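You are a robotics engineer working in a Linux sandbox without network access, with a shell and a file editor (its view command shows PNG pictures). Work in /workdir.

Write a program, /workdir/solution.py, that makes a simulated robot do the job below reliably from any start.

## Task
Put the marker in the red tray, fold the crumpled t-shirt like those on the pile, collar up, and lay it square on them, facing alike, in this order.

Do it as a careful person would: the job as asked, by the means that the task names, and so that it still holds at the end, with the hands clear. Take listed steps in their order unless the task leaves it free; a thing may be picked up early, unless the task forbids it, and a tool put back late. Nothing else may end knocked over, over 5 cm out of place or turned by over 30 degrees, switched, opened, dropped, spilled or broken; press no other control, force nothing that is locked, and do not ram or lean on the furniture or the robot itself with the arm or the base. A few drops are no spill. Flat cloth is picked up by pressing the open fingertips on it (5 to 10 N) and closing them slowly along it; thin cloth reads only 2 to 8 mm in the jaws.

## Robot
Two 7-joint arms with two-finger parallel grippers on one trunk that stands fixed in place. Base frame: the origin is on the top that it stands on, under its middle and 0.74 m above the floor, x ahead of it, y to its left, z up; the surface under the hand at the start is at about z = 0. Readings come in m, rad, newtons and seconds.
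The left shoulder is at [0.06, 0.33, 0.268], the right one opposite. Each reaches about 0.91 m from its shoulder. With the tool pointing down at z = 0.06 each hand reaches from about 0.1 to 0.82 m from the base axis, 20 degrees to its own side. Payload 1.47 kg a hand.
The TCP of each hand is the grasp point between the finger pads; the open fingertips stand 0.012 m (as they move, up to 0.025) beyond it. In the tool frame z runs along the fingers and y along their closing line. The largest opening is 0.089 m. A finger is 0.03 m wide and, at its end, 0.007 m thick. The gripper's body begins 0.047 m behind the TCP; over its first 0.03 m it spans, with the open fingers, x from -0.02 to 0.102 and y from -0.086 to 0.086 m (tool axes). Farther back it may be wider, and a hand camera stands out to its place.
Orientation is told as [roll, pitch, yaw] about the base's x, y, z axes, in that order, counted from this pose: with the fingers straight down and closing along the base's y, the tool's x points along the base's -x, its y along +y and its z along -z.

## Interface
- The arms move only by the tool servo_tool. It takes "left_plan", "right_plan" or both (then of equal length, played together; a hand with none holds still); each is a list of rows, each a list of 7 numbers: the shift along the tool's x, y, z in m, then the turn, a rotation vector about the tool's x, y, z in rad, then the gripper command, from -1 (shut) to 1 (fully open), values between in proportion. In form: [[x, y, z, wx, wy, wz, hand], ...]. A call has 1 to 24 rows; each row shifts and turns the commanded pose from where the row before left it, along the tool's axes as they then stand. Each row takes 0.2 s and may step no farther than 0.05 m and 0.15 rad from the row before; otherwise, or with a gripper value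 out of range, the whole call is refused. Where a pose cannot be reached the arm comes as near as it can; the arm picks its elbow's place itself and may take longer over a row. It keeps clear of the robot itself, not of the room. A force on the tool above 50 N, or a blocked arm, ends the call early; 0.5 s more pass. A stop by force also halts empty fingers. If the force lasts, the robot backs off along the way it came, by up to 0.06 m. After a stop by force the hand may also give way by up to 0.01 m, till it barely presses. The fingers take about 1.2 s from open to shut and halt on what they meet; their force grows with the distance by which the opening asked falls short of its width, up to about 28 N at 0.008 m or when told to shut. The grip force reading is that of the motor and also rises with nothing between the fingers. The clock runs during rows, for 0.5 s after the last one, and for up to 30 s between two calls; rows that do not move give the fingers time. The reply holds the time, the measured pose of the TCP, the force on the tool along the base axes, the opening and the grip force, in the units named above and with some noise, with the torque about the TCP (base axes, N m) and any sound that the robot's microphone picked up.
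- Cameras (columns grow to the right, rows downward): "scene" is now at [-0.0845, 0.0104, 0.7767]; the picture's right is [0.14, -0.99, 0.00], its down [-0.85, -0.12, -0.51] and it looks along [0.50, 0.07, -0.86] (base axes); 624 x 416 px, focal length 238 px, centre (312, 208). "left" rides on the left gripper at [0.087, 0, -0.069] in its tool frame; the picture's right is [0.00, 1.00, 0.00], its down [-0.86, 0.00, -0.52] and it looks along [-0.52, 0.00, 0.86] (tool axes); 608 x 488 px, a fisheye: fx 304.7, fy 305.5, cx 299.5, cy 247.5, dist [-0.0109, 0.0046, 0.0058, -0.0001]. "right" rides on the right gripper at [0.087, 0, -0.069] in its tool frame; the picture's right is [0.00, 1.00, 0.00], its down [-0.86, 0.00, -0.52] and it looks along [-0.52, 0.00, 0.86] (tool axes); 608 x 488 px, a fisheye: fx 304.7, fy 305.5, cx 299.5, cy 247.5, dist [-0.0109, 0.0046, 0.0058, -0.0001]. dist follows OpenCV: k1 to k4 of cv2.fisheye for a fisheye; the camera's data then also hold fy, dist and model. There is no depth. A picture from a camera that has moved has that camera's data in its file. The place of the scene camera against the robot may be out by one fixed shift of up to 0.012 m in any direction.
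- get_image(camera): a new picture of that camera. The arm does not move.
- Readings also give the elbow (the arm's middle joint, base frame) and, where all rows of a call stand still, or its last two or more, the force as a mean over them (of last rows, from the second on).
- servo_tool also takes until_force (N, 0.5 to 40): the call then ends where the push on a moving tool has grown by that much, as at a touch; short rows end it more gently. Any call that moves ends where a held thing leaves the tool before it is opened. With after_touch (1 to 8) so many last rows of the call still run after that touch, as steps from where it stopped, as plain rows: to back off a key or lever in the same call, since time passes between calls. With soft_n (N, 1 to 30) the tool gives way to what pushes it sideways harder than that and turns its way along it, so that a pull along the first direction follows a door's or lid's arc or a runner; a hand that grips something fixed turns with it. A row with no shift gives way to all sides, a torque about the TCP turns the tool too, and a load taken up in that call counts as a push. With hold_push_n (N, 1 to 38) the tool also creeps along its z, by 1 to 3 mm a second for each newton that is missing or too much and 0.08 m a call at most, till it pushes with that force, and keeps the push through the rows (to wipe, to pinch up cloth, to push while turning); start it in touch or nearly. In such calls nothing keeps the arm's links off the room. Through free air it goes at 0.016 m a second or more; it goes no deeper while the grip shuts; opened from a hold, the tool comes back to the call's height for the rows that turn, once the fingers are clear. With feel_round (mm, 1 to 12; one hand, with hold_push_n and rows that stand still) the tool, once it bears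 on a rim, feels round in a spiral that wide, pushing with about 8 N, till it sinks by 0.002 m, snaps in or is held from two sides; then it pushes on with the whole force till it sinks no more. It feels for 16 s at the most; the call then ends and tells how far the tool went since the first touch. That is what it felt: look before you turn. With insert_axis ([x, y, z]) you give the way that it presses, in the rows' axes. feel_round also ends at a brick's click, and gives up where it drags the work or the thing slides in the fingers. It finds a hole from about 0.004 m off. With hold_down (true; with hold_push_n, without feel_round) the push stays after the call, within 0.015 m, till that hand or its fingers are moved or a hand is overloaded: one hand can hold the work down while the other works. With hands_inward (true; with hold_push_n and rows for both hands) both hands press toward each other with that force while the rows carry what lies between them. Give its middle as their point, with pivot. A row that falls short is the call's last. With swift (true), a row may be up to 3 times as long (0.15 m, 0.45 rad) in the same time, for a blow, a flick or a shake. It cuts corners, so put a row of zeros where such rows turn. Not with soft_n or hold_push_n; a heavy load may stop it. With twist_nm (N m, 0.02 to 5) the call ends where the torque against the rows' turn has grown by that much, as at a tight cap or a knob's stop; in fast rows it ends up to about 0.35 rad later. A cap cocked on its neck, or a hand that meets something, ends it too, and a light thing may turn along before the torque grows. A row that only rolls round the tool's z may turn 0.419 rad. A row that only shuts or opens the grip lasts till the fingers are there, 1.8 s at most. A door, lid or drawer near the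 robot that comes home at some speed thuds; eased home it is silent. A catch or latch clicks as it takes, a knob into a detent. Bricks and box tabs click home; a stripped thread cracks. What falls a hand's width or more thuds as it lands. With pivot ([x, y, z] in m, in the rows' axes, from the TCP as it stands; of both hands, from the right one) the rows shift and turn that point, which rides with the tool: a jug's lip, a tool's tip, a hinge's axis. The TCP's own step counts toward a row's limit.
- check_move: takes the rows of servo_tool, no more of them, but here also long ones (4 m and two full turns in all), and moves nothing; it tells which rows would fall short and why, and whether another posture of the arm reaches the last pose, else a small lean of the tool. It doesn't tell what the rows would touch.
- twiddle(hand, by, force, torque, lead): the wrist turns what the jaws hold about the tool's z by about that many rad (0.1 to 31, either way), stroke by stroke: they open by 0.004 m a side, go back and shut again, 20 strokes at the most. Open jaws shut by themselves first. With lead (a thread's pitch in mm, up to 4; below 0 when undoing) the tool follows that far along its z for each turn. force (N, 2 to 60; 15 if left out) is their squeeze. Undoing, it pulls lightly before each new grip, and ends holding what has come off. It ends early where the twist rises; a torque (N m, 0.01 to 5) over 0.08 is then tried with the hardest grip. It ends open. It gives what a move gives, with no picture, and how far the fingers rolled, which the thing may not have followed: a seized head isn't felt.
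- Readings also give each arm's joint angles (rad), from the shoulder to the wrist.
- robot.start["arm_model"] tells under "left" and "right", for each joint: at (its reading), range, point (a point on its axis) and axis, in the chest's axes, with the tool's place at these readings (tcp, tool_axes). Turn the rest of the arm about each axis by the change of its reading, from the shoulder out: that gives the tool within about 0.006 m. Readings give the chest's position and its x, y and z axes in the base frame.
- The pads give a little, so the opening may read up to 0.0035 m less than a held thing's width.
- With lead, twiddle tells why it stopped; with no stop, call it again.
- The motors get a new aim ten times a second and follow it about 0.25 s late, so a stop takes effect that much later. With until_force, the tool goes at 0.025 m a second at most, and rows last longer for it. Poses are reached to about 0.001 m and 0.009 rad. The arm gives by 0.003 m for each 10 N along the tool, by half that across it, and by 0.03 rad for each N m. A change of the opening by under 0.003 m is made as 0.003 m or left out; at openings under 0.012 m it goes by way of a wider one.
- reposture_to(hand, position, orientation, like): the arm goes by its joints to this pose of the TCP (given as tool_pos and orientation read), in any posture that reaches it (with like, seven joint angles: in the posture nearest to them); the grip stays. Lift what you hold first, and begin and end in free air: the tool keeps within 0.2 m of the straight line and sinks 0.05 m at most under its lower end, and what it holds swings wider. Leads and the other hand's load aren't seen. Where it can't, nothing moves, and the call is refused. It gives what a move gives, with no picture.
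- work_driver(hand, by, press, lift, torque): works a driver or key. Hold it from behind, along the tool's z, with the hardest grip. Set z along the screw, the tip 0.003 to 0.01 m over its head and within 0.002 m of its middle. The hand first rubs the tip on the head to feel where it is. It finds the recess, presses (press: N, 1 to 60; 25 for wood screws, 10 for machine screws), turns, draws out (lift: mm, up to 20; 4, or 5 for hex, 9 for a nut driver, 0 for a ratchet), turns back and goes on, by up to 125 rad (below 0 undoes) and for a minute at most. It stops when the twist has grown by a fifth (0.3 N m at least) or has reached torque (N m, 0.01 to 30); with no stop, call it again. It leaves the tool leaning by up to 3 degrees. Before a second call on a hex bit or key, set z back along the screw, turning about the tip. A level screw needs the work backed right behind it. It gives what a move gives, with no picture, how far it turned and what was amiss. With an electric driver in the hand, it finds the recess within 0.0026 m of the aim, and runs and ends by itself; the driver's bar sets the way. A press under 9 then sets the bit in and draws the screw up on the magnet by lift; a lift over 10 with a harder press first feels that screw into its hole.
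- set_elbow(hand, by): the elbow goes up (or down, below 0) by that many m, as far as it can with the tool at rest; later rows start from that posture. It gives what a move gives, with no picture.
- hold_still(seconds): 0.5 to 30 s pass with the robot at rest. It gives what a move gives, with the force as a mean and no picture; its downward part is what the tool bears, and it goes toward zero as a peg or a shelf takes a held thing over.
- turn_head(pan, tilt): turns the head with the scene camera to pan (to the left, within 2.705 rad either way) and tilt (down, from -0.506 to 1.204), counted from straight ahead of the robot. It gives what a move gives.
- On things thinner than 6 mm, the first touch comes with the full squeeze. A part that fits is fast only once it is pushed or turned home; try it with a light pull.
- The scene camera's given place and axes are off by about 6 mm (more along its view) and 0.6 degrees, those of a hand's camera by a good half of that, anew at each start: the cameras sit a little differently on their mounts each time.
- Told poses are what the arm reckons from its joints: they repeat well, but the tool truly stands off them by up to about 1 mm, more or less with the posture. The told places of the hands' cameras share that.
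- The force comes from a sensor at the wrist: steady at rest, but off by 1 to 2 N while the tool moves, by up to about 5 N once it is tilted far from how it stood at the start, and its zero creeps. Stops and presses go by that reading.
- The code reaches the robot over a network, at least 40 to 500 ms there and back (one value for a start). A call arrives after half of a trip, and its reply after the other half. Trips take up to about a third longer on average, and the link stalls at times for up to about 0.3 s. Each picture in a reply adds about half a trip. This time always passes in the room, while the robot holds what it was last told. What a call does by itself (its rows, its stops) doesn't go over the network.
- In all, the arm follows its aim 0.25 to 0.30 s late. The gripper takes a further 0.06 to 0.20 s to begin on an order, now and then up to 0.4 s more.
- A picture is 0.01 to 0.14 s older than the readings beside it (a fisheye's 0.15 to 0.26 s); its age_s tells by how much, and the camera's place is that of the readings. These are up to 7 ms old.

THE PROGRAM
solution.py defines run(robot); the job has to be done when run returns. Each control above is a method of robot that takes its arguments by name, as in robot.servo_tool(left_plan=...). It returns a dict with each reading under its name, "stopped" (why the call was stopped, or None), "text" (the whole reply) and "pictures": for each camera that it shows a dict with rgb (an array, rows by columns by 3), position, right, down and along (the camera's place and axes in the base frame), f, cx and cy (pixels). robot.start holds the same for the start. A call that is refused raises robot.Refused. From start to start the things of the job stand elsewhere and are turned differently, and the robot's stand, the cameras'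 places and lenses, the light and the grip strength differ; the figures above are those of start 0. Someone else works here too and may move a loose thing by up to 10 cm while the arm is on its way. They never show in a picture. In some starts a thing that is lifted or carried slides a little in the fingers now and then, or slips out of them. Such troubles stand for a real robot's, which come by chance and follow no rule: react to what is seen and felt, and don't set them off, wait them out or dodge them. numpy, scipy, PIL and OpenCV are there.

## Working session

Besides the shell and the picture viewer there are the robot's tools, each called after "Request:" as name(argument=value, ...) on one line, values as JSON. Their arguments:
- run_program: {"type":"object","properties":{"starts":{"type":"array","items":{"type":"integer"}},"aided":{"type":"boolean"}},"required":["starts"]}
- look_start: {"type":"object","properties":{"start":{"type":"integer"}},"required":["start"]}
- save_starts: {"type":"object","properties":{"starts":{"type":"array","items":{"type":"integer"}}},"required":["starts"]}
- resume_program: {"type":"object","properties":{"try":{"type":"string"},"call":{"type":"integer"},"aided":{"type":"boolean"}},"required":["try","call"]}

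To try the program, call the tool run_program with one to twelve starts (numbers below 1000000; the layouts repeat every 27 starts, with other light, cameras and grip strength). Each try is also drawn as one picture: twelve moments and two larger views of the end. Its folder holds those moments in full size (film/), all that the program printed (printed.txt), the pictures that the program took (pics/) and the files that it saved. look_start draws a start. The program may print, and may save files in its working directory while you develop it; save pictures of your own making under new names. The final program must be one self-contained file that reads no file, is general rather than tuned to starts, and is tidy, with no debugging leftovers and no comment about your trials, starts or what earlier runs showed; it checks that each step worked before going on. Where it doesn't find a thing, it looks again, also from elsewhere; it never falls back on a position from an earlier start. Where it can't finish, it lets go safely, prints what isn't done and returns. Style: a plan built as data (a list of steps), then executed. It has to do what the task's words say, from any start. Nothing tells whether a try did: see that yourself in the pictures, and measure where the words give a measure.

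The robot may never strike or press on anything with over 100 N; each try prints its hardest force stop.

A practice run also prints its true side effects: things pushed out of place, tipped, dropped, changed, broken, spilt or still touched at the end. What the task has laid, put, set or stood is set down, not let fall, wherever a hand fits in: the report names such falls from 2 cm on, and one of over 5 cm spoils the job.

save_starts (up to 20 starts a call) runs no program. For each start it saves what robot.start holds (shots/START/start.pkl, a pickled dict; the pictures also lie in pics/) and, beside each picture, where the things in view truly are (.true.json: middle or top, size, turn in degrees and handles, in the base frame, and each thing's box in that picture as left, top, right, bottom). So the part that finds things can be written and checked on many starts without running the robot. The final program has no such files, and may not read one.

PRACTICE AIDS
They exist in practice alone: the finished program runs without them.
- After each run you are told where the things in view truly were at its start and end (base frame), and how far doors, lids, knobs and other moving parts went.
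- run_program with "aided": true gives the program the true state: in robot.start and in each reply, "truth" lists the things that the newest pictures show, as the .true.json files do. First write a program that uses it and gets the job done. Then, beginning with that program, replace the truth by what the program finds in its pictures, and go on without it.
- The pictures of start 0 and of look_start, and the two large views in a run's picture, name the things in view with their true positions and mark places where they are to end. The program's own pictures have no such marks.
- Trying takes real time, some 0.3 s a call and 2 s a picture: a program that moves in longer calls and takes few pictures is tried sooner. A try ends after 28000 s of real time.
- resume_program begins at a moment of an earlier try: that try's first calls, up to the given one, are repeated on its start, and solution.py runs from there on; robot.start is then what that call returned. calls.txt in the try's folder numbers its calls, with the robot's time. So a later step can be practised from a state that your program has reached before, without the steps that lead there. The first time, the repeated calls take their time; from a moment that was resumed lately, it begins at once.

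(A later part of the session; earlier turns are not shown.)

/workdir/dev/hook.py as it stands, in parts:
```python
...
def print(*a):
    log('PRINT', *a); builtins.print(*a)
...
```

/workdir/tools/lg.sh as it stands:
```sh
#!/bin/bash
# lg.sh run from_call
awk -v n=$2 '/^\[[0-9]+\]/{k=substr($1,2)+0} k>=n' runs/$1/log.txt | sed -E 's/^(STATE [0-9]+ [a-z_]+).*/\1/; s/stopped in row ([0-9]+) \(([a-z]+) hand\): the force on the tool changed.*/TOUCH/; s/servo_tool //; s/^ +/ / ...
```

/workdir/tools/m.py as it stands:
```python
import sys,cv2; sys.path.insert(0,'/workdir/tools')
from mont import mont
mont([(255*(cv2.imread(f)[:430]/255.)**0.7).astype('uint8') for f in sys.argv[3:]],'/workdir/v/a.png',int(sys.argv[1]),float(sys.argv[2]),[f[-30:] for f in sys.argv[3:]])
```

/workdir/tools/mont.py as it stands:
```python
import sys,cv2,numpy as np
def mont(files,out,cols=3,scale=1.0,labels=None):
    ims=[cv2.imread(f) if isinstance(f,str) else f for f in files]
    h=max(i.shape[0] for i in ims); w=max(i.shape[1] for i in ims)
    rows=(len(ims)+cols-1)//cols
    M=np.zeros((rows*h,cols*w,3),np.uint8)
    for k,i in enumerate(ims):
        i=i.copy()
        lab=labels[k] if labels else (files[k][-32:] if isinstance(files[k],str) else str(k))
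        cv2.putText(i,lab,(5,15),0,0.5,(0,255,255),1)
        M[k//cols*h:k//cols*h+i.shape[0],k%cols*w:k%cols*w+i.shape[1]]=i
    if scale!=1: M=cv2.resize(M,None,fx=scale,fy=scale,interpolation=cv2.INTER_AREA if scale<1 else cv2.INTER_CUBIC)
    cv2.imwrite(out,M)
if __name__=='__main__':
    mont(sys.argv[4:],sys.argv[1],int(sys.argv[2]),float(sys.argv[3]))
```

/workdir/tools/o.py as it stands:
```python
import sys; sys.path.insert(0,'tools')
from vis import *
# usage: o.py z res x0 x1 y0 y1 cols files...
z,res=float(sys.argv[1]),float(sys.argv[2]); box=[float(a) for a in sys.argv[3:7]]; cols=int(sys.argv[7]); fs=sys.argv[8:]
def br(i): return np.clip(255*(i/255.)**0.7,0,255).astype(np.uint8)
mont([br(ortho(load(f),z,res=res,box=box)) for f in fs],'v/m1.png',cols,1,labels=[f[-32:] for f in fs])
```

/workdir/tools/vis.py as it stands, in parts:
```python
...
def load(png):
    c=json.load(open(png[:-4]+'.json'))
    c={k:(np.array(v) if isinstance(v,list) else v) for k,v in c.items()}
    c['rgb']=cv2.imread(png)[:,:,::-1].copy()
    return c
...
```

View /workdir/v/a.png

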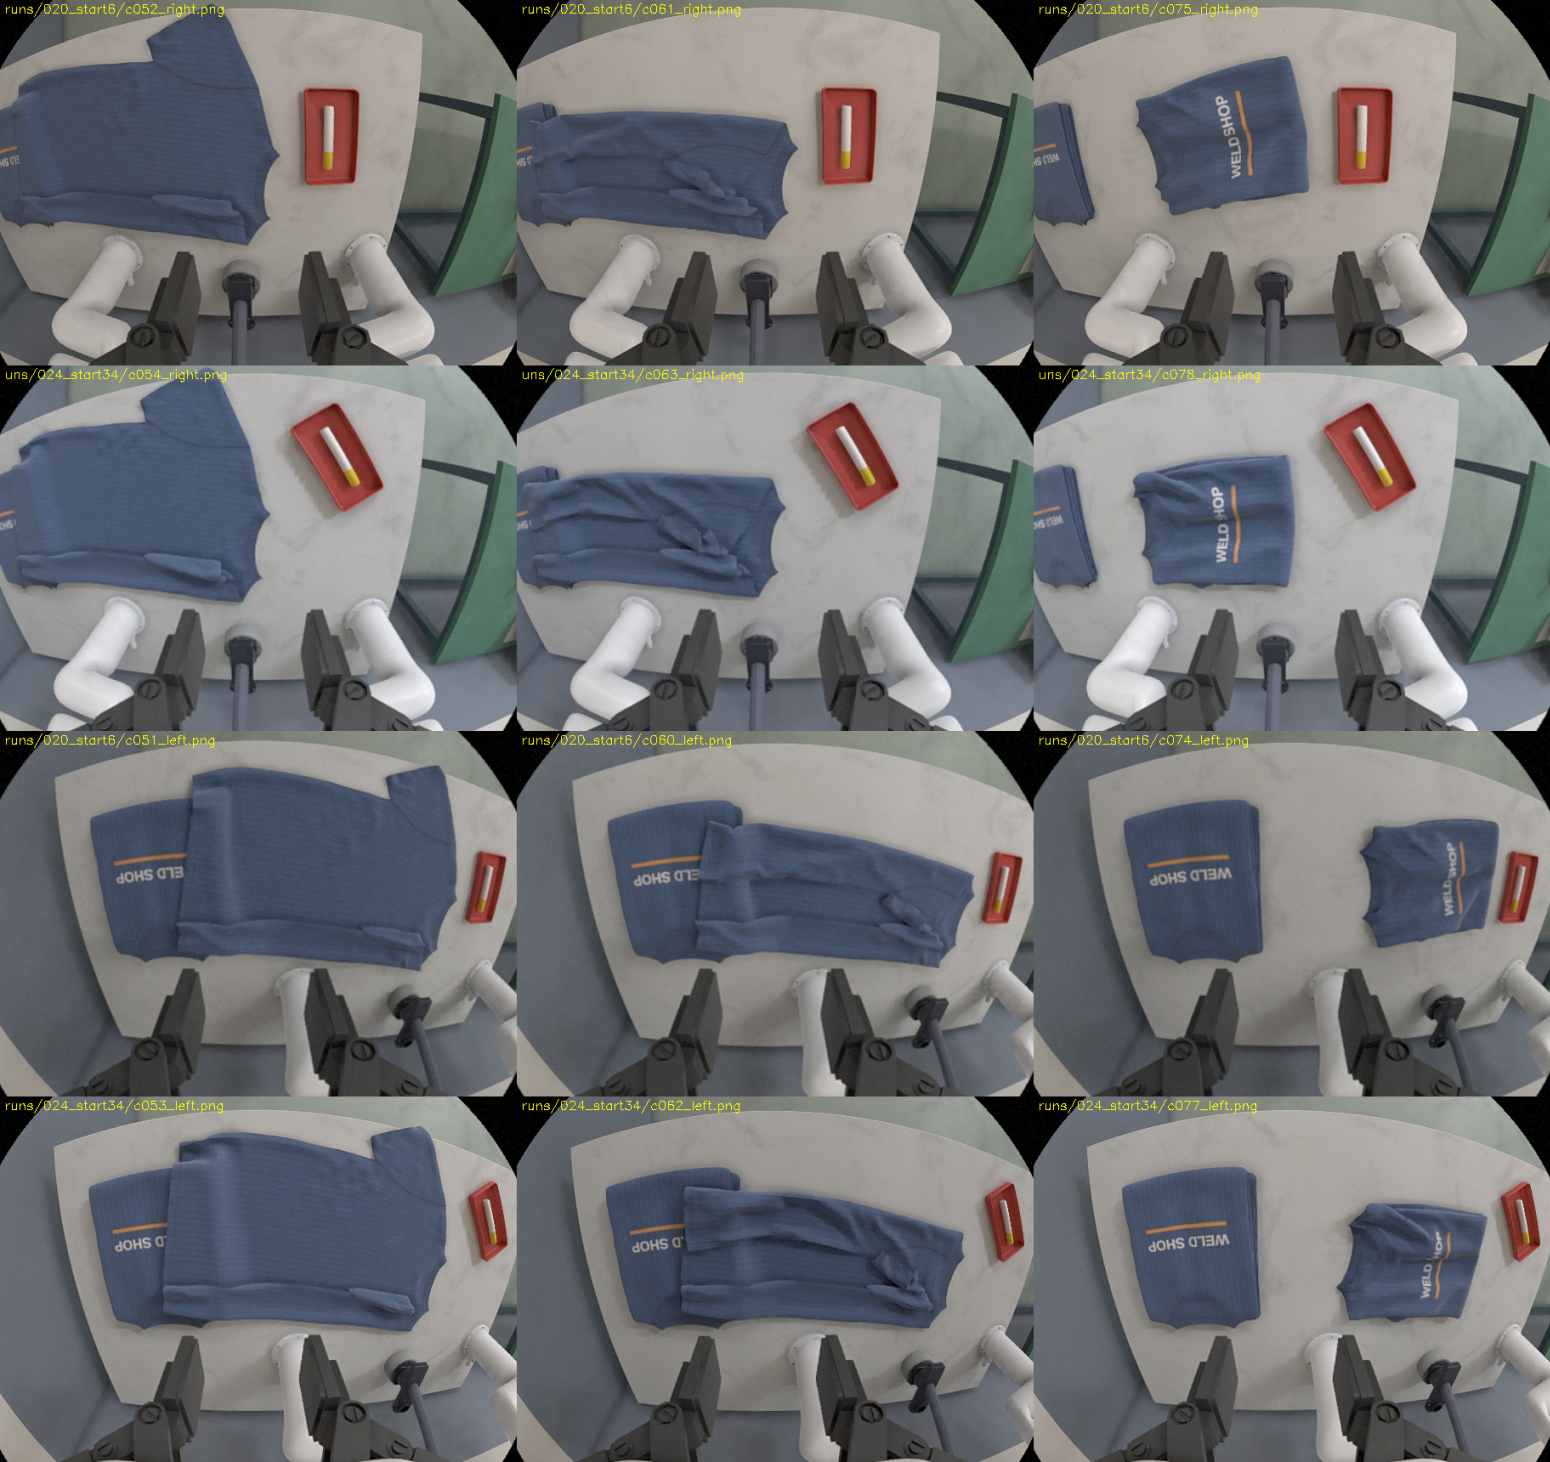

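```bash
cd /workdir && ls runs/022_start14 runs/019_start4 runs/024_start47 | grep -v json | tr '\n' ' '; ls runs/022_start14/film | tr '\n' ' '; grep TRUTH runs/022_start14/log.txt | tail -1; cat runs/022_start14/printed.txt | tail
```

```text
runs/019_start4: c003_left.png c004_right.png c005_left.png c007_left.png c013_right.png c018_left.png c020_right.png c021_left.png c027_scene.png c029_scene.png c033_left.png c034_scene.png c042_scene.png c046_right.png c048_right.png c051_left.png c052_right.png c060_left.png c061_right.png c067_scene.png c073_left.png c074_right.png c080_scene.png c081_left.png c082_right.png calls.txt film film.png log.txt pics printed.txt solution.py  runs/022_start14: c081_left.png c082_right.png c083_left.png c084_right.png c089_scene.png c091_scene.png c093_scene.png c095_scene.png c097_scene.png c102_left.png c103_right.png calls.txt film film.png log.txt pics printed.txt solution.py  runs/024_start47: c003_left.png c004_right.png c006_left.png c008_left.png c009_left.png c015_right.png c020_left.png c022_right.png c023_left.png c029_scene.png c031_scene.png c035_left.png c036_scene.png c044_scene.png c048_right.png c050_right.png c054_left.png c055_right.png c063_left.png c064_right.png c070_scene.png c075_left.png c076_right.png c082_scene.png c083_left.png c084_right.png c086_scene.png c090_left.png c091_right.png c093_left.png c103_left.png c113_scene.png c115_scene.png c117_scene.png c119_scene.png c121_scene.png c126_left.png c136_left.png calls.txt film film.png log.txt pics printed.txt solution.py 00_152s.png 01_163s.png 02_172s.png 03_172s.png 04_181s.png 05_183s.png 06_186s.png 07_190s.png 08_195s.png 09_195s.png 10_199s.png 11_208s.png       TRUTH {'top_z': 0.076, 'own_corners': [[0.242, 0.343, 0.05], [0.245, 0.43, 0.046], [0.319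, 0.433, 0.052], [0.323, 0.306, 0.048]], 'neck': [0.224, 0.395, 0.041]}
ease 0.45030839297745184
ease -0.1996908315913399
Traceback (most recent call last):
  File "solution.py", line 1087, in run
    snapshot(job, spy, step.__name__); step(job)
                                       ~~~~^^^^^
  File "solution.py", line 989, in look_at_pile
    raise Trouble("the pile is not where it should be")
<run_path>.Trouble: the pile is not where it should be
```

View /workdir/runs/022_start14/film.png

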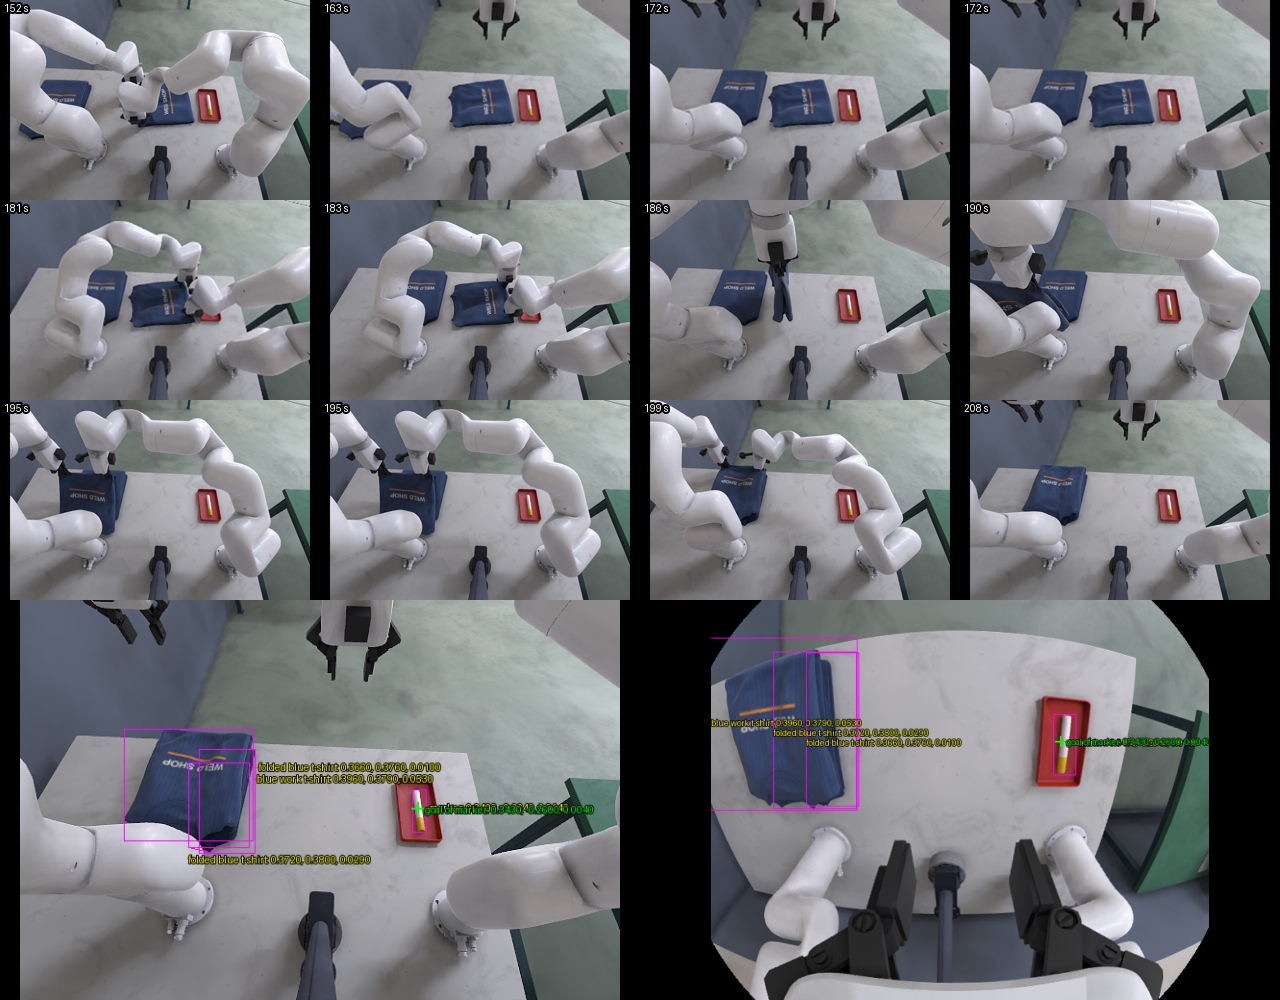

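```bash
cd /workdir && python3 tools/o.py 0.005 0.0012 0.05 0.55 -0.25 0.30 3 runs/019_start4/c052_right.png runs/019_start4/c061_right.png runs/019_start4/c074_right.png runs/024_start47/c055_right.png runs/024_start47/c064_right.png runs/024_start47/c076_right.png; python3 tools/m.py 3 0.85 runs/019_start4/c051_left.png runs/019_start4/c060_left.png runs/019_start4/c073_left.png runs/019_start4/c052_right.png runs/019_start4/c061_right.png runs/019_start4/c074_right.png runs/024_start47/c054_left.png runs/024_start47/c063_left.png runs/024_start47/c075_left.png runs/024_start47/c055_right.png runs/024_start47/c064_right.png runs/024_start47/c076_right.png
cat > /tmp/tr.py <<'E'
import json,glob,os
for s in sorted(os.listdir('shots'),key=int):
    f=sorted(glob.glob('shots/%s/**/*.true.json'%s,recursive=True))
    seen={}
    for g in f:
        d=json.load(open(g))
        for t in (d if isinstance(d,list) else d.get('things',[])):
            seen[t.get('name')]=t
    t=[v for k,v in seen.items() if k and 'tray' in k and 'goal' not in k]
    if s=='0': print(seen.keys(), t)
    print(s,[(x.get('middle'),x.get('turn')) for x in t])
E
python3 /tmp/tr.py | cut -c1-600
```

```text
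dict_keys(['marker', 'red tray', 'blue work t-shirt', 'folded blue t-shirt']) [{'name': 'red tray', 'centre': [0.375, -0.202, 0.013], 'size': [0.11, 0.2, 0.025], 'yaw': 98.0, 'tilt': 0, 'foot_top_z': [0.0, 0.025], 'box': [372, 191, 412, 242]}]
0 [(None, None)]
1 [(None, None)]
2 [(None, None)]
3 [(None, None)]
4 [(None, None)]
5 [(None, None)]
6 [(None, None)]
7 [(None, None)]
8 [(None, None)]
9 [(None, None)]
10 [(None, None)]
11 [(None, None)]
12 [(None, None)]
13 [(None, None)]
14 [(None, None)]
15 [(None, None)]
16 [(None, None)]
17 [(None, None)]
18 [(None, None)]
19 [(None, None)]
20 [(None, None)]
21 [(None, None)]
22 [(None, None)]
23 [(None, None)]
24 [(None, None)]
25 [(None, None)]
26 [(None, None)]
27 [(None, None)]
28 [(None, None)]
29 [(None, None)]
```

View /workdir/v/a.png

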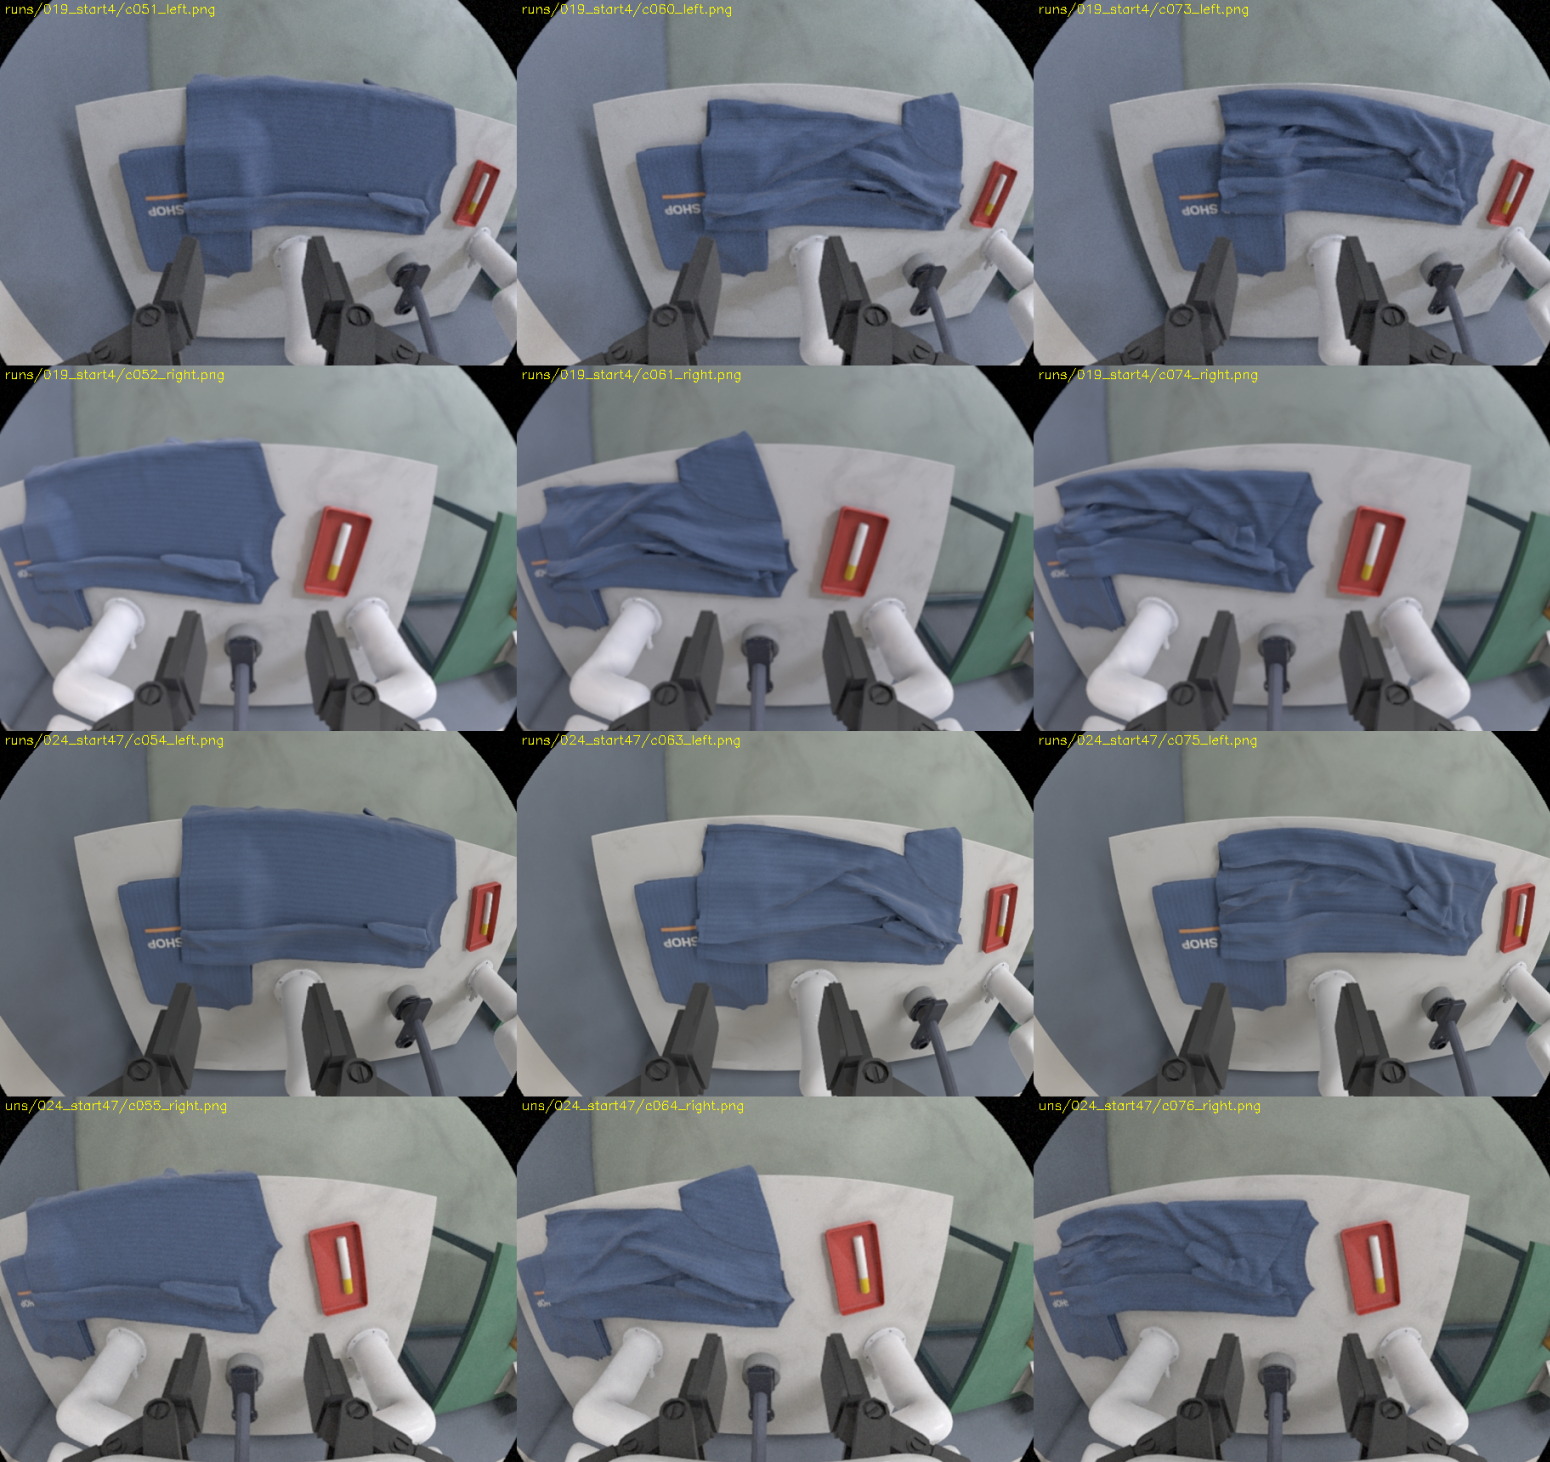

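```bash
cd /workdir && sed -i "s/x.get('middle'),x.get('turn')/x.get('centre')[:2],x.get('yaw')/; s/if s=='0'.*//" /tmp/tr.py && python3 /tmp/tr.py | tr '\n' ';'; for r in 014 016 017 018; do echo "== $r"; sed -n '/def haul/,/def fold_far/p' runs/${r}_start4/solution.py | head -40; ls runs/${r}_start4/*.png | xargs -n1 basename | tr '\n' ' '; done
```

```text
0 [([0.375, -0.202], 98.0)];1 [([0.332, -0.269], 100.0)];2 [([0.376, -0.224], 92.0)];3 [([0.299, -0.256], 89.0)];4 [([0.245, -0.21], 81.0)];5 [([0.27, -0.255], 104.0)];6 [([0.363, -0.19], 94.0)];7 [([0.455, -0.194], 125.0)];8 [([0.474, -0.277], 89.0)];9 [([0.364, -0.249], 74.0)];10 [([0.311, -0.235], 85.0)];11 [([0.333, -0.265], 109.0)];12 [([0.48, -0.209], 105.0)];13 [([0.432, -0.213], 66.0)];14 [([0.343, -0.26], 91.0)];15 [([0.408, -0.206], 76.0)];16 [([0.39, -0.193], 89.0)];17 [([0.444, -0.211], 104.0)];18 [([0.432, -0.218], 126.0)];19 [([0.315, -0.262], 84.0)];20 [([0.278, -0.213], 106.0)];21 [([0.339, -0.233], 103.0)];22 [([0.413, -0.202], 93.0)];23 [([0.431, -0.305], 82.0)];24 [([0.333, -0.267], 93.0)];25 [([0.307, -0.252], 103.0)];26 [([0.37, -0.183], 74.0)];27 [([0.375, -0.202], 98.0)];28 [([0.331, -0.269], 100.0)];29 [([0.376, -0.224], 92.0)];== 014
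c003_left.png c004_right.png c005_left.png c007_left.png c013_right.png c018_left.png c021_right.png c026_left.png c034_scene.png c037_right.png film.png == 016
c003_left.png c004_right.png c005_left.png c007_left.png c013_right.png c018_left.png c020_right.png c021_left.png c027_scene.png c029_scene.png c033_left.png c034_scene.png c042_scene.png c045_right.png c047_right.png c049_right.png c051_scene.png c055_left.png c056_right.png c057_scene.png film.png == 017
    def haul_in(self):
        """Where the far side hangs over the edge, bring it on to the table by a pleat down the shirt's middle."""
        hands, shirt = self.hands, self.shirt
        short = {hand: grip - self.room(shirt, station) for hand, (station, grip) in FAR_GRIPS.items()}
        print("short", short)
        if short["left"] < 0.025 and short["right"] < 0.07:
            return
        hauls = {hand: np.clip(short[hand] + 0.01, 0.11, 0.17) for hand in HANDS}
        hem = [shirt.at(FAR_GRIPS["left"][0], -out) for out in np.arange(0.04, -0.021, -0.005)]
        clear = [spot for spot in hem if self.pile.covers(spot, 0.04) == self.pile.covers(spot, -0.035)]
        spots = {"left": (clear or hem)[0], "right": shirt.at(0.07, -0.09)}
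        self.pinch({hand: (spots[hand], shirt.heading + CAMERA_OUTWARD[hand]) for hand in HANDS}, 0.06)
        floors = {hand: hands.tip(hand)[2] for hand in HANDS}
        hands.move(*[{hand: At(spots[hand] + share * hauls[hand] * shirt.across, floors[hand] + lift) for hand in HANDS}
                     for share, lift in ((0.2, 0.04), (0.6, 0.06), (1.0, 0.03))], speed=0.12)
        self.let_go()
        guess = Box(shirt.middle + hauls["right"] * shirt.across, shirt.heading)
        self.far_part, match = self.silhouette(0.008).fit(along_polyline(CUT[4:] * [1, -1]), guess, 0.04, 8)
        print("hauled", hauls, spots, self.far_part.middle, self.far_part.heading, match)
        if match < 0.6:
            raise Trouble("the far side did not come on to the table")

    def fold_far_side(self):
c003_left.png c004_right.png c005_left.png c007_left.png c013_right.png c018_left.png c020_right.png c021_left.png c027_scene.png c029_scene.png c033_left.png c034_scene.png c042_scene.png c046_right.png c048_scene.png c051_left.png c052_right.png c061_left.png c062_right.png film.png == 018
    def haul_in(self):
        """Where the far side hangs over the edge, bring it on to the table by a pleat down the shirt's middle."""
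        hands, shirt = self.hands, self.shirt
        short = {hand: grip - self.room(shirt, station) for hand, (station, grip) in FAR_GRIPS.items()}
        print("short", short)
        self.pleated = short["left"] > 0.03 or short["right"] > 0.075
        if not self.pleated:
            return
        hauls = {"left": np.clip(short["left"], 0.08, 0.15), "right": np.clip(short["right"] - 0.025, 0.08, 0.15)}
        hem = [shirt.at(FAR_GRIPS["left"][0], -out) for out in np.arange(0.04, -0.021, -0.005)]
        clear = [spot for spot in hem if self.pile.covers(spot, 0.04) == self.pile.covers(spot, -0.035)]
        spots = {"left": (clear or hem)[0], "right": shirt.at(0.07, -0.09)}
        self.pinch({hand: (spots[hand], shirt.heading + CAMERA_OUTWARD[hand]) for hand in HANDS}, 0.06)
        floors = {hand: hands.tip(hand)[2] for hand in HANDS}
        hands.move(*[{hand: At(spots[hand] + share * hauls[hand] * shirt.across, floors[hand] + lift) for hand in HANDS}
                     for share, lift in ((0.2, 0.035), (0.6, 0.05), (1.0, 0.03))], speed=0.12)
        self.let_go()
        seen = self.silhouette(0.006)
        guess = Box(shirt.at(0, hauls["right"] + 0.02), shirt.heading)
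        sleeve, match = seen.fit(along_polyline(CUT[4:8] * [1, -1]), guess, 0.04, 10)
        self.far_parts = {"left": self.seam_frame(seen), "right": sleeve}
        print("hauled", hauls, spots, sleeve.middle, sleeve.heading, match)
        if match < 0.6 or self.far_parts["left"] is None:
            raise Trouble("the far side did not come on to the table")

    def fold_far_side(self):
c003_left.png c004_right.png c005_left.png c007_left.png c013_right.png c018_left.png c020_right.png c021_left.png c027_scene.png c029_scene.png c033_left.png c034_scene.png c042_scene.png c046_right.png c048_right.png c051_left.png c052_right.png c060_left.png c061_right.png film.png 
```

```bash
cd /workdir && tail -22 runs/019_start4/log.txt | cut -c1-260; for r in 020_start14 020_start6; do echo == $r; tools/lg.sh $r 59 | grep -v TRUTH | cut -c1-150 | head -62; done
```

```text
[79] servo_tool rows=15 t=190.5 real=1808 
      l [0.4881, -0.1816, 0.3827] [17.0, 6.0, -161.0] F [-0.3, -0.5, -0.6] w 0.0032 q [0.72, 0.48, 0.24, 1.06, -0.13, 1.3, 1.24] E 0.188
      r [0.2952, -0.2489, 0.3832] [1.0, -22.0, -162.0] F [0.6, 0.9, -0.9] w 0.0029 q [0.51, -0.42, -0.13, 1.97, -0.03, 1.97, 0.08] E -0.001
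STATE 79 fold_in_half ({'edge': 0.4769430266609427, 'pile': ('Box', [0.19113485268073646, 0.5870784049756533], 0.6295986175537109, 0.3398904673190366, 0.27982925852100327), 'pile_print': ('Box', [0.25435223880596913, 0.5920656716417926], 1.3330537720023585, 0.
[80] pic c080_scene 0.091
      TRUTH {'top_z': 0.383, 'own_corners': [[0.269, 0.13, 0.011], [0.399, 0.146, 0.007], [0.467, -0.168, 0.181], [0.312, -0.249, 0.281]], 'neck': [0.409, -0.264, 0.362]}
[81] pic c081_left 0.224
      TRUTH {'top_z': 0.384, 'own_corners': [[0.269, 0.13, 0.011], [0.399, 0.146, 0.007], [0.465, -0.165, 0.182], [0.312, -0.249, 0.28]], 'neck': [0.409, -0.263, 0.362]}
[82] pic c082_right 0.227
      TRUTH {'top_z': 0.384, 'own_corners': [[0.269, 0.13, 0.011], [0.399, 0.146, 0.007], [0.467, -0.165, 0.181], [0.312, -0.249, 0.28]], 'neck': [0.409, -0.263, 0.362]}
PRINT hem [-0.0223 -0.5197] -159.27197737866106 0.37209302325581395
[83] servo_tool rows=24 t=196.7 real=1870 stopped in row 19 (right hand): the force on the tool passed its limit at 58 N (the readings are from after the stop) (hand on the other arm); the com
      l [0.3417, -0.2485, 0.3422] [-10.0, 9.0, 65.0] F [-30.2, 20.7, 2.3] w 0.0032 q [0.68, 0.48, 0.62, 1.23, -0.29, 1.29, -0.73] E 0.1749
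      r [0.2769, -0.3862, 0.344] [12.0, 5.0, 69.0] F [28.0, -22.1, -1.0] w 0.0029 q [-0.13, -0.67, -0.05, 2.26, -0.07, 1.77, 1.78] E -0.0811
PRINT 
    ~~~~~~~~~~^^^^^^^^^^^^^^^^^^^^^^^^^^^^^^^^^^^^^^^^^^^^^^^^^^
                 for back, z in ((-0.27, 0.29), (-0.12, 0.19), (-0.03, 0.09), (-0.01, 0.035))], speed=0.16)
                 ^^^^^^^^^^^^^^^^^^^^^^^^^^^^^^^^^^^^^^^^^^^^^^^^^^^^^^^^^^^^^^^^^^^^^^^^^^^^^^^^^^^^^^^^^^
  File "solution.py", line 489, in move
    raise Trouble(f"a move was stopped: {stopped}")
<run_path>.Trouble: a move was stopped: stopped in row 19 (right hand): the force on the tool passed its limit at 58 N (the readings are from after the stop) (hand on the other arm); the commanded pose is now the measured one

== 020_start14
[59] rows=1 t=119.6 real=876 
 l [0.3785,0.4671,0.0764] [0.0,0.0,-94.0] F [-0.3,-0.3,0.2] w 0.0496 E 0.0622
 r [0.3175,-0.0194,0.0514] [0.0,0.0,86.0] F [0.0,0.0,0.2] w 0.05 E 0.127
[60] rows=20 t=124.2 real=888 
 l [0.3986,0.44,0.4449] [0.0,2.0,-180.0] F [-0.1,-0.2,0.0] w 0.0496 E -0.005
 r [0.3801,-0.0283,0.4454] [0.0,3.0,180.0] F [0.2,-0.2,0.5] w 0.05 E 0.076
STATE 60 lift_shoulders
[61] pic c061_left 0.188
[62] pic c062_right 0.181
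PRINT strip [ 0.2739 -0.1617] 85.80379178254354 [0.2755 0.2575] {'left': array([ 0.3873,-0.1149]),'right': array([ 0.1681,-0.1028])}
[63] rows=17 t=128.9 real=897 
 l [0.3878,-0.1145,0.0604] [-0.0,0.0,176.0] F [-0.5,0.0,-0.2] w 0.0405 E 0.1592
 r [0.1676,-0.1026,0.0607] [0.0,-0.0,176.0] F [0.0,-0.5,0.0] w 0.0412 E -0.018
[64] rows=3 t=131.3 real=913 TOUCH
 l [0.3886,-0.1164,0.0287] [-0.0,0.0,176.0] F [0.2,0.0,2.7] w 0.0405 E 0.1671
[65] rows=3 t=133.6 real=940 TOUCH
 r [0.1681,-0.1019,0.0285] [-0.0,-0.0,176.0] F [0.1,-0.9,3.2] w 0.0392 E 0.017
[66] rows=2 t=139.9 real=1038 
 l [0.3887,-0.1153,0.0295] [-0.0,0.0,176.0] F [-0.7,0.7,4.0] w 0.0028 E 0.167
 r [0.1681,-0.1007,0.0289] [0.0,-0.0,176.0] F [0.1,0.9,4.9] w 0.0036 E 0.0169
[67] rows=14 t=144.2 real=1090 
 l [0.5007,-0.2187,0.3437] [20.0,7.0,-161.0] F [-0.4,-0.3,0.0] w 0.0024 E 0.211
 r [0.3035,-0.2964,0.3437] [-5.0,-25.0,-161.0] F [1.3,0.1,-0.9] w 0.0032 E 0.0
STATE 67 fold_in_half
[68] pic c068_scene 0.05
[69] pic c069_left 0.195
[70] pic c070_right 0.179
PRINT hem [0.3135 0.1541] 98.0887531407716 0.9166666666666666
[71] rows=19 t=149.4 real=1147 
 l [0.4257,0.1618,0.0592] [0.0,0.0,-172.0] F [-0.3,-0.7,0.1] w 0.0024 E 0.135
 r [0.2037,0.1273,0.0579] [1.0,-0.0,-172.0] F [0.6,-0.3,0.5] w 0.0032 E 0.1458
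[72] pic c072_scene 0.029
PRINT ease 0.4752610149648876
[73] rows=1 t=150.4 real=1160 
 l [0.423,0.1614,0.0595] [0.0,0.0,-172.0] F [-0.5,-0.9,-0.3] w 0.0024 E 0.1331
 r [0.2071,0.1275,0.0577] [0.0,-0.0,-172.0] F [0.2,-0.2,0.0] w 0.0032 E 0.1472
PRINT ease 0.39933666367041104
[74] rows=1 t=152.0 real=1177 
 l [0.4231,0.1614,0.0595] [0.0,0.0,-172.0] F [-0.8,-0.6,-0.2] w 0.05 E 0.1331
 r [0.2069,0.1276,0.0577] [1.0,-0.0,-172.0] F [0.2,0.2,0.0] w 0.0496 E 0.1472
[75] rows=16 t=156.0 real=1201 
 l [0.3993,0.4413,0.4439] [-0.0,2.0,-180.0] F [0.0,0.0,0.2] w 0.05 E 0.004
 r [0.3784,-0.0279,0.4445] [1.0,3.0,180.0] F [0.1,0.1,0.1] w 0.0496 E 0.0739
STATE 75 measure_packet
[76] pic c076_left 0.202
[77] pic c077_right 0.162
PRINT ends [0.141 0.145 0.149 0.176 0.163 0.163 0.157 0.155 0.151 0.149 0.148 0.146 0.146 0.146 0.148 0.148 0.148 0.15  0.154 0.16  0.162 0.157 0.158]
PRINT packet [0.337  0.0154] -79.01148802125414 0.3468 0.27215686274509804
PRINT print [ 0.342  -0.0461] -81.01994152690713 0.17530561869379213 [-0.0615  0.0047] [-0.0637 -0.0024]
STATE 77 lift_packet
[78] rows=12 t=159.7 real=1209 
 l [0.4195,0.1499,0.069] [-0.0,0.0,-169.0] F [-0.6,-0.2,0.3] w 0.04 E 0.1269
 r [0.2104,0.1102,0.068] [1.0,-0.0,-169.0] F [0.4,0.2,0.1] w 0.0396 E 0.1389
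[79] rows=3 t=162.2 real=1230 TOUCH
 l [0.4198,0.1498,0.0333] [0.0,0.0,-169.0] F [-0.2,0.2,2.9] w 0.0405 E 0.1589
[80] rows=3 t=164.6 real=1260 TOUCH
 r [0.211,0.1108,0.034] [1.0,-0.0,-169.0] F [-0.2,0.2,3.3] w 0.04 E 0.154
[81] rows=2 t=170.5 real=1349 
 l [0.4207,0.1493,0.0338] [0.0,0.0,-169.0] F [0.0,-0.6,6.2] w 0.0041 E 0.159
 r [0.2115,0.1106,0.0339] [0.0,-0.0,-169.0] F [0.4,-0.5,4.3] w 0.0024 E 0.155
[82] rows=16 t=174.3 real=1393 
 l [0.5245,0.2779,0.3946] [0.0,0.0,-134.0] F [-1.2,-0.3,-0.1] w 0.0028 E 0.1082
== 020_start6
[59] rows=20 t=136.6 real=1055 
 l [0.3995,0.4404,0.4453] [0.0,2.0,180.0] F [-0.7,0.6,0.1] w 0.0501 E -0.005
 r [0.3791,-0.0283,0.4456] [0.0,3.0,180.0] F [-0.4,0.3,0.2] w 0.0504 E 0.0762
STATE 59 lift_shoulders
[60] pic c060_left 0.165
[61] pic c061_right 0.167
PRINT strip [ 0.2463 -0.0719] 82.35365451585204 [0.2728 0.2794] {'left': array([ 0.3603,-0.0378]),'right': array([ 0.1462,-0.003 ])}
[62] rows=16 t=141.9 real=1063 
 l [0.3603,-0.0378,0.0594] [-0.0,-0.0,172.0] F [-0.4,0.1,-0.1] w 0.0408 E 0.156
 r [0.1457,-0.0017,0.0606] [0.0,0.0,172.0] F [0.0,0.2,0.3] w 0.0412 E 0.048
[63] rows=3 t=144.5 real=1080 TOUCH
 l [0.3612,-0.0373,0.0288] [-0.0,0.0,172.0] F [0.0,-0.1,2.2] w 0.0396 E 0.169
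[64] rows=3 t=147.2 real=1108 TOUCH
 r [0.1459,-0.001,0.0284] [0.0,0.0,172.0] F [-0.6,-0.3,4.1] w 0.0396 E 0.0791
[65] rows=2 t=153.6 real=1180 
 l [0.3615,-0.0376,0.0292] [-0.0,-0.0,172.0] F [-1.2,1.0,4.4] w 0.0048 E 0.1699
 r [0.1464,-0.0002,0.029] [-0.0,0.0,173.0] F [0.4,0.1,6.4] w 0.0029 E 0.0789
[66] rows=14 t=157.4 real=1222 
 l [0.5027,-0.1417,0.3441] [9.0,4.0,-162.0] F [-0.7,-0.1,-0.4] w 0.0036 E 0.194
 r [0.3007,-0.2025,0.344] [4.0,-19.0,-163.0] F [-0.6,0.0,0.4] w 0.0029 E 0.003
STATE 66 fold_in_half
[67] pic c067_scene 0.043
[68] pic c068_left 0.166
[69] pic c069_right 0.154
PRINT hem [0.3233 0.231 ] 100.8299762447581 1.0
[70] rows=19 t=163.8 real=1285 
 l [0.434,0.2389,0.0593] [0.0,0.0,-169.0] F [0.3,-0.3,0.3] w 0.0036 E 0.1219
 r [0.2157,0.204,0.059] [0.0,0.0,-169.0] F [0.2,0.3,0.0] w 0.0029 E 0.16
[71] pic c071_scene 0.037
PRINT ease -0.002595451426274015
PRINT ease -0.002595451426274015
[72] rows=1 t=166.3 real=1309 
 l [0.4338,0.2386,0.0595] [0.0,0.0,-169.0] F [-0.3,-0.2,-0.2] w 0.0504 E 0.1219
 r [0.2156,0.2034,0.0586] [0.0,0.0,-169.0] F [0.3,0.1,0.7] w 0.0497 E 0.16
[73] rows=16 t=170.4 real=1332 
 l [0.3988,0.4401,0.4446] [0.0,2.0,180.0] F [-0.3,-0.3,-0.4] w 0.0504 E -0.0039
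 r [0.3792,-0.0307,0.4445] [0.0,3.0,-180.0] F [-0.5,0.0,0.3] w 0.0497 E 0.0728
STATE 73 measure_packet
[74] pic c074_left 0.174
[75] pic c075_right 0.179
PRINT ends [0.156 0.166 0.179 0.174 0.171 0.168 0.166 0.165 0.165 0.163 0.165 0.165 0.167 0.169 0.171 0.175 0.181 0.182 0.176 0.17  0.167 0.162 0.16 ]
PRINT packet [0.3482 0.1087] -78.97852787899988 0.34640000000000004 0.2770454545454546
PRINT print [0.3653 0.0519] -83.29633805749961 0.17159875061083907 [-0.0584 -0.0103] [-0.0657 -0.0017]
STATE 75 lift_packet
[76] rows=12 t=175.8 real=1343 
 l [0.4361,0.2284,0.0706] [-0.0,0.0,-169.0] F [-0.4,-0.2,0.2] w 0.0396 E 0.1169
 r [0.2227,0.1862,0.0693] [0.0,-0.0,-169.0] F [-0.4,-0.1,0.2] w 0.0404 E 0.159
[77] rows=3 t=178.5 real=1364 TOUCH
 l [0.4369,0.2279,0.0344] [0.0,0.0,-169.0] F [0.0,0.1,2.6] w 0.0396 E 0.1469
[78] rows=3 t=181.2 real=1392 TOUCH
 r [0.2232,0.1874,0.0362] [0.0,0.0,-169.0] F [-0.3,0.0,3.6] w 0.0404 E 0.167
[79] rows=2 t=187.3 real=1479 
 l [0.4377,0.2278,0.0357] [0.0,1.0,-169.0] F [-1.1,1.3,7.0] w 0.0081 E 0.1462
 r [0.2228,0.1872,0.0357] [-0.0,-0.0,-169.0] F [-0.2,0.2,4.4] w 0.0029 E 0.1669
[80] rows=14 t=191.5 real=1531 
 l [0.5268,0.2795,0.3945] [0.0,0.0,-134.0] F [-0.1,-0.2,-1.1] w 0.0052 E 0.1111
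 r [0.3728,0.1194,0.393] [0.0,0.0,-134.0] F [-0.1,0.3,0.1] w 0.0029 E 0.157
STATE 80 lay_packet
[81] rows=8 t=194.1 real=1559 
 l [0.516,0.546,0.3844] [0.0,0.0,-90.0] F [-0.2,-0.6,-0.9] w 0.0052 E 0.1419
 r [0.5053,0.3097,0.3774] [26.0,32.0,-82.0] F [-0.2,0.8,-0.1] w 0.0023 E 0.212
[82] pic c082_scene 0.031
```

```bash
cd /workdir && cat tools/mock.py; cat tools/canned.py | head -70; sed -n '/def lift_shoulders/,/def measure_packet/p' runs/020_start14/solution.py
```

```text
import sys,os,pickle,inspect; sys.path.insert(0,'/workdir/tools'); sys.path.insert(0,'/workdir/dev')
import numpy as np, vis
from lib import Arm,MODEL,from_rpy,rpy,Rot
R5='/workdir/runs/005_start14/pics/'; R8='/workdir/runs/008_start14/pics/'
CANNED={'survey':{'left':R5+'005_left','right':R5+'004_right'},'pick_marker':{'left':R5+'005_left'},'put_marker':{'left':R5+'005_left','right':R5+'004_right'},
 'take_sleeve':{'right':R5+'004_right'},'take_hem':{'left':R5+'015_left'},None:{'left':R8+'049_left','right':R8+'050_right','scene':R8+'048_scene'}}
if os.path.exists('/workdir/tools/canned.py'): exec(open('/workdir/tools/canned.py').read())
def seg(a,b,c,d):
    t=np.linspace(0,1,9)[:,None]; P=a+t*(b-a); Q=c+t*(d-c)
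    return np.linalg.norm(P[:,None]-Q[None],axis=2).min()
class Mock:
    class Refused(Exception): pass
    def __init__(s,state=None):
        s.start=pickle.load(open('/workdir/shots/14/start.pkl','rb')); s.t=0
        s.arm={h:Arm(MODEL[h]) for h in MODEL}; s.p={h:np.array(s.start[h+'_tool_pos']) for h in MODEL}
        s.R={h:from_rpy(s.start[h+'_orientation']) for h in MODEL}; s.q={h:np.array(s.start[h+'_joint angles']) for h in MODEL}; s.w={h:0.089 for h in MODEL}
        if state:
            for h in MODEL:
                s.p[h],s.R[h]=G['tool_pose'](np.array(state[h][1])); s.w[h]=max(state[h][1][6],0.003); s.q[h]=s.arm[h].ik(s.p[h],s.R[h],[0,-0.4,0,1.9,0,1.5,0],300)[0]
            s.start=s.reply()
    def step(s): return [f.function for f in inspect.stack() if f.filename=='sol' and f.function not in('call','run','attempt','_run')]
    def reply(s,stopped=None):
        r={'clock':s.t,'stopped':stopped,'text':''}
        for h in MODEL: r.update({h+'_tool_pos':s.p[h].round(4).tolist(),h+'_orientation':rpy(s.R[h]).tolist(),h+'_gripper_width':s.w[h],h+'_contact_force':[0,0,0],h+'_joint angles':s.q[h].tolist(),h+'_finger_force':0})
        return r
    def reposture_to(s,hand,position,orientation,like):
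        s.p[hand]=np.array(position); s.R[hand]=from_rpy(orientation); s.q[hand],e=s.arm[hand].ik(s.p[hand],s.R[hand],like,300); s.t+=4
        return s.reply()
    def links(s,h):
        c,C,P,A=s.arm[h].fk(s.q[h]); b=P[0]*[1,1,0]
        return [(b,P[0],0.06),(P[0],P[3],0.06),(P[3],P[4],0.05),(P[4],P[6],0.05),(P[6],c-0.06*C[:,2],0.045),(c-0.07*C[:,2],c-0.07*C[:,2]+0.08*C[:,0],0.025),(c-0.06*C[:,2],c+0.02*C[:,2],0.02)]
    def servo_tool(s,until_force=None,**k):
        plans={h:k[h+'_plan'] for h in MODEL if h+'_plan' in k}; n=len(next(iter(plans.values()))); assert 1<=n<=24
        worst={}; gap=(1,); names=s.step()
        for i in range(n):
            for h,rows in plans.items():
                r=rows[i]; assert np.linalg.norm(r[:3])<=0.05 and np.linalg.norm(r[3:6])<=0.15,r
                s.p[h]=s.p[h]+s.R[h]@r[:3]; s.R[h]=s.R[h]@Rot.from_rotvec(r[3:6]).as_matrix()
                s.w[h]=max((r[6]+1)*0.0445,0.02 if any("marker" in x for x in names) else 0.006)
                s.q[h],e=s.arm[h].ik(s.p[h],s.R[h],s.q[h])
                if e>0.002: worst[h]=(round(e,3),s.p[h].round(2),s.q[h].round(2))
            for h in MODEL:
                ex=s.arm[h].fk(s.q[h])[2][2][0]
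                if ex<-0.085: worst[h+' elbow']=min(worst.get(h+' elbow',0),round(float(ex),3))
            L,R=s.links('left'),s.links('right')
            gap=min([gap]+[(round(seg(a,b,c,d)-r1-r2,3),i1,i2) for i1,(a,b,r1) in enumerate(L) for i2,(c,d,r2) in enumerate(R)])
        s.t+=0.2*n+0.6
        if worst or gap[0]<0.05: print('MOCK',names[-1],worst,gap)
        if until_force:
            for h in plans:
                if s.p[h][2]<0.028 and "push_pile" not in names: s.p[h][2]=0.028; s.t+=1.2; return s.reply('touch')
        return s.reply()
    def set_elbow(s,hand,by):
        import math
        d=s.p[hand][:2]-[0.06,0.33 if hand=='left' else -0.33]; q=s.q[hand].copy(); q[0]=math.atan2(d[1],d[0])*(-1 if hand=='left' else 1); q[2]=q[4]=0
        s.q[hand]=s.arm[hand].ik(s.p[hand],s.R[hand],q,200)[0]; return s.reply()
    def turn_head(s,**k): return s.reply()
    def hold_still(s,seconds): s.t+=seconds; return s.reply()
    def get_image(s,camera):
        f=None
        for name in s.step():
            f=f or CANNED.get(name,{}).get(camera)
        if isinstance(f,list): f=f.pop(0) if len(f)>1 else f[0]
        return {'pictures':{camera:vis.load((f or CANNED[None][camera])+'.png')}}
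G={}; exec(compile(open('/workdir/solution.py').read(),'sol','exec'),G)
os.makedirs('/tmp/mock',exist_ok=True); os.chdir('/tmp/mock'); os.system('rm -f /tmp/mock/*')
m=Mock(G['STATE'] and G['STATE'][1]); G['run'](m); print('time',m.t)
S=os.environ.get('S','6'); R='/workdir/runs/%s/'%{'6':'020_start6','4':'019_start4'}[S]
def both(a,b): return {'left':R+'c%03d_left'%a,'right':R+'c%03d_right'%b}
CANNED.update({'survey':both(3,4),'pick_marker':{'left':[R+'c005_left',R+'c007_left']},'put_marker':both(18,13),'check_marker':both(18,13),'take_heap':both(21,20),'take_hem':both(33,0),
 'fold_near_side':both(0,46),'look_at_far_side':both(51,52),'haul_in':both(60,61),'lift_shoulders':both(73,74) if S=='4' else both(60,61)})
    def lift_shoulders(self):
        hands = self.hands
        seen = self.silhouette(0.008)
        stations = np.arange(0.06, 0.62, 0.015)
        near = straight_line(stations, seen.border(self.shirt, stations, 1))
        far = straight_line(stations, seen.border(self.shirt, stations, -1))
        if near is None or far is None:
            raise Trouble("the folded sides are not seen")
        axis = (near - far) / 2
        strip = Box(self.shirt.at(0, axis(0)), self.shirt.heading + math.degrees(math.atan(axis(1) - axis(0))))
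        half = (near(0.06) + far(0.06)) / 2 - 0.028
        spots = {}
        for hand, side in (("left", -1), ("right", 1)):
            start = Box(strip.at(0.15, side * half), strip.heading + 90)
            spots[hand] = start.at(0, seen.border(start, [0], 1)[0] - 0.027)
        print("strip", strip.middle, strip.heading, (near + far)([0.06, 0.65]), spots)
        self.pinch({hand: (spots[hand], strip.heading + 90, strip.heading) for hand in HANDS}, 0.035)
        middle = self.note_span(strip.heading)
        hands.move(self.shoulders(middle + (0.01, 0.015), 0.07, strip.heading),
                   self.shoulders((0.33, middle[1] - 0.02), 0.24, 92),
                   self.shoulders((0.40, self.tray_side() - 0.06), 0.32, SWIVEL),
                   speed=0.18)
        self.check_hold("left", "right")

    def note_span(self, heading):
        """Keep in mind how the hands hold the shoulders; gives the place midway between them."""
        left, right = (self.hands.tip(hand)[:2] for hand in HANDS)
        self.span = np.linalg.norm(left - right) + 0.004
        self.skew = nearest_turn(heading_of(right - left) - heading - 90, 0)
        return (left + right) / 2

    def shoulders(self, place, z, heading):
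        frame = Box(place, heading + self.skew)
        return {"left": At(frame.at(0, -self.span / 2), z, heading + 90),
                "right": At(frame.at(0, self.span / 2), z, heading + 90)}

    def fold_in_half(self):
        hands = self.hands
        hands.picture("scene")
        seen = self.silhouette(0.008)
        held = (hands.tip("left")[:2] + hands.tip("right")[:2]) / 2
        lying = blobs(morph(seen.cloth & (GRID[..., 1] > held[1] + 0.2), cv2.MORPH_OPEN, 0.02), 0.02)
        if not lying:
            raise Trouble("the lower half is not seen")
        rough = Box.between(held, GRID[lying[0]].mean(axis=0))
        guess = Box(rough.at(np.percentile(rough.local(GRID[lying[0]])[:, 0], 97), 0), rough.heading)
        hem, match = seen.fit(along_polyline(np.array([(-0.22, 0.135), (0, 0.13), (0, -0.13), (-0.22, -0.135)])),
                              guess, 0.05, 20)
        print("hem", hem.middle, hem.heading, match)
        if match < 0.6:
            raise Trouble("the hem does not lie flat")
        hands.move(*[self.shoulders(hem.at(back, 0), z, hem.heading)
                     for back, z in ((-0.27, 0.29), (-0.12, 0.19), (-0.03, 0.09), (-0.01, 0.035))], speed=0.16)
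        self.check_hold("left", "right")
        hands.picture("scene")
        self.let_go({hand: SWEEP * hem.along for hand in HANDS})
        self.hem = hem

    # ---- onto the pile

    def measure_packet(self):
```

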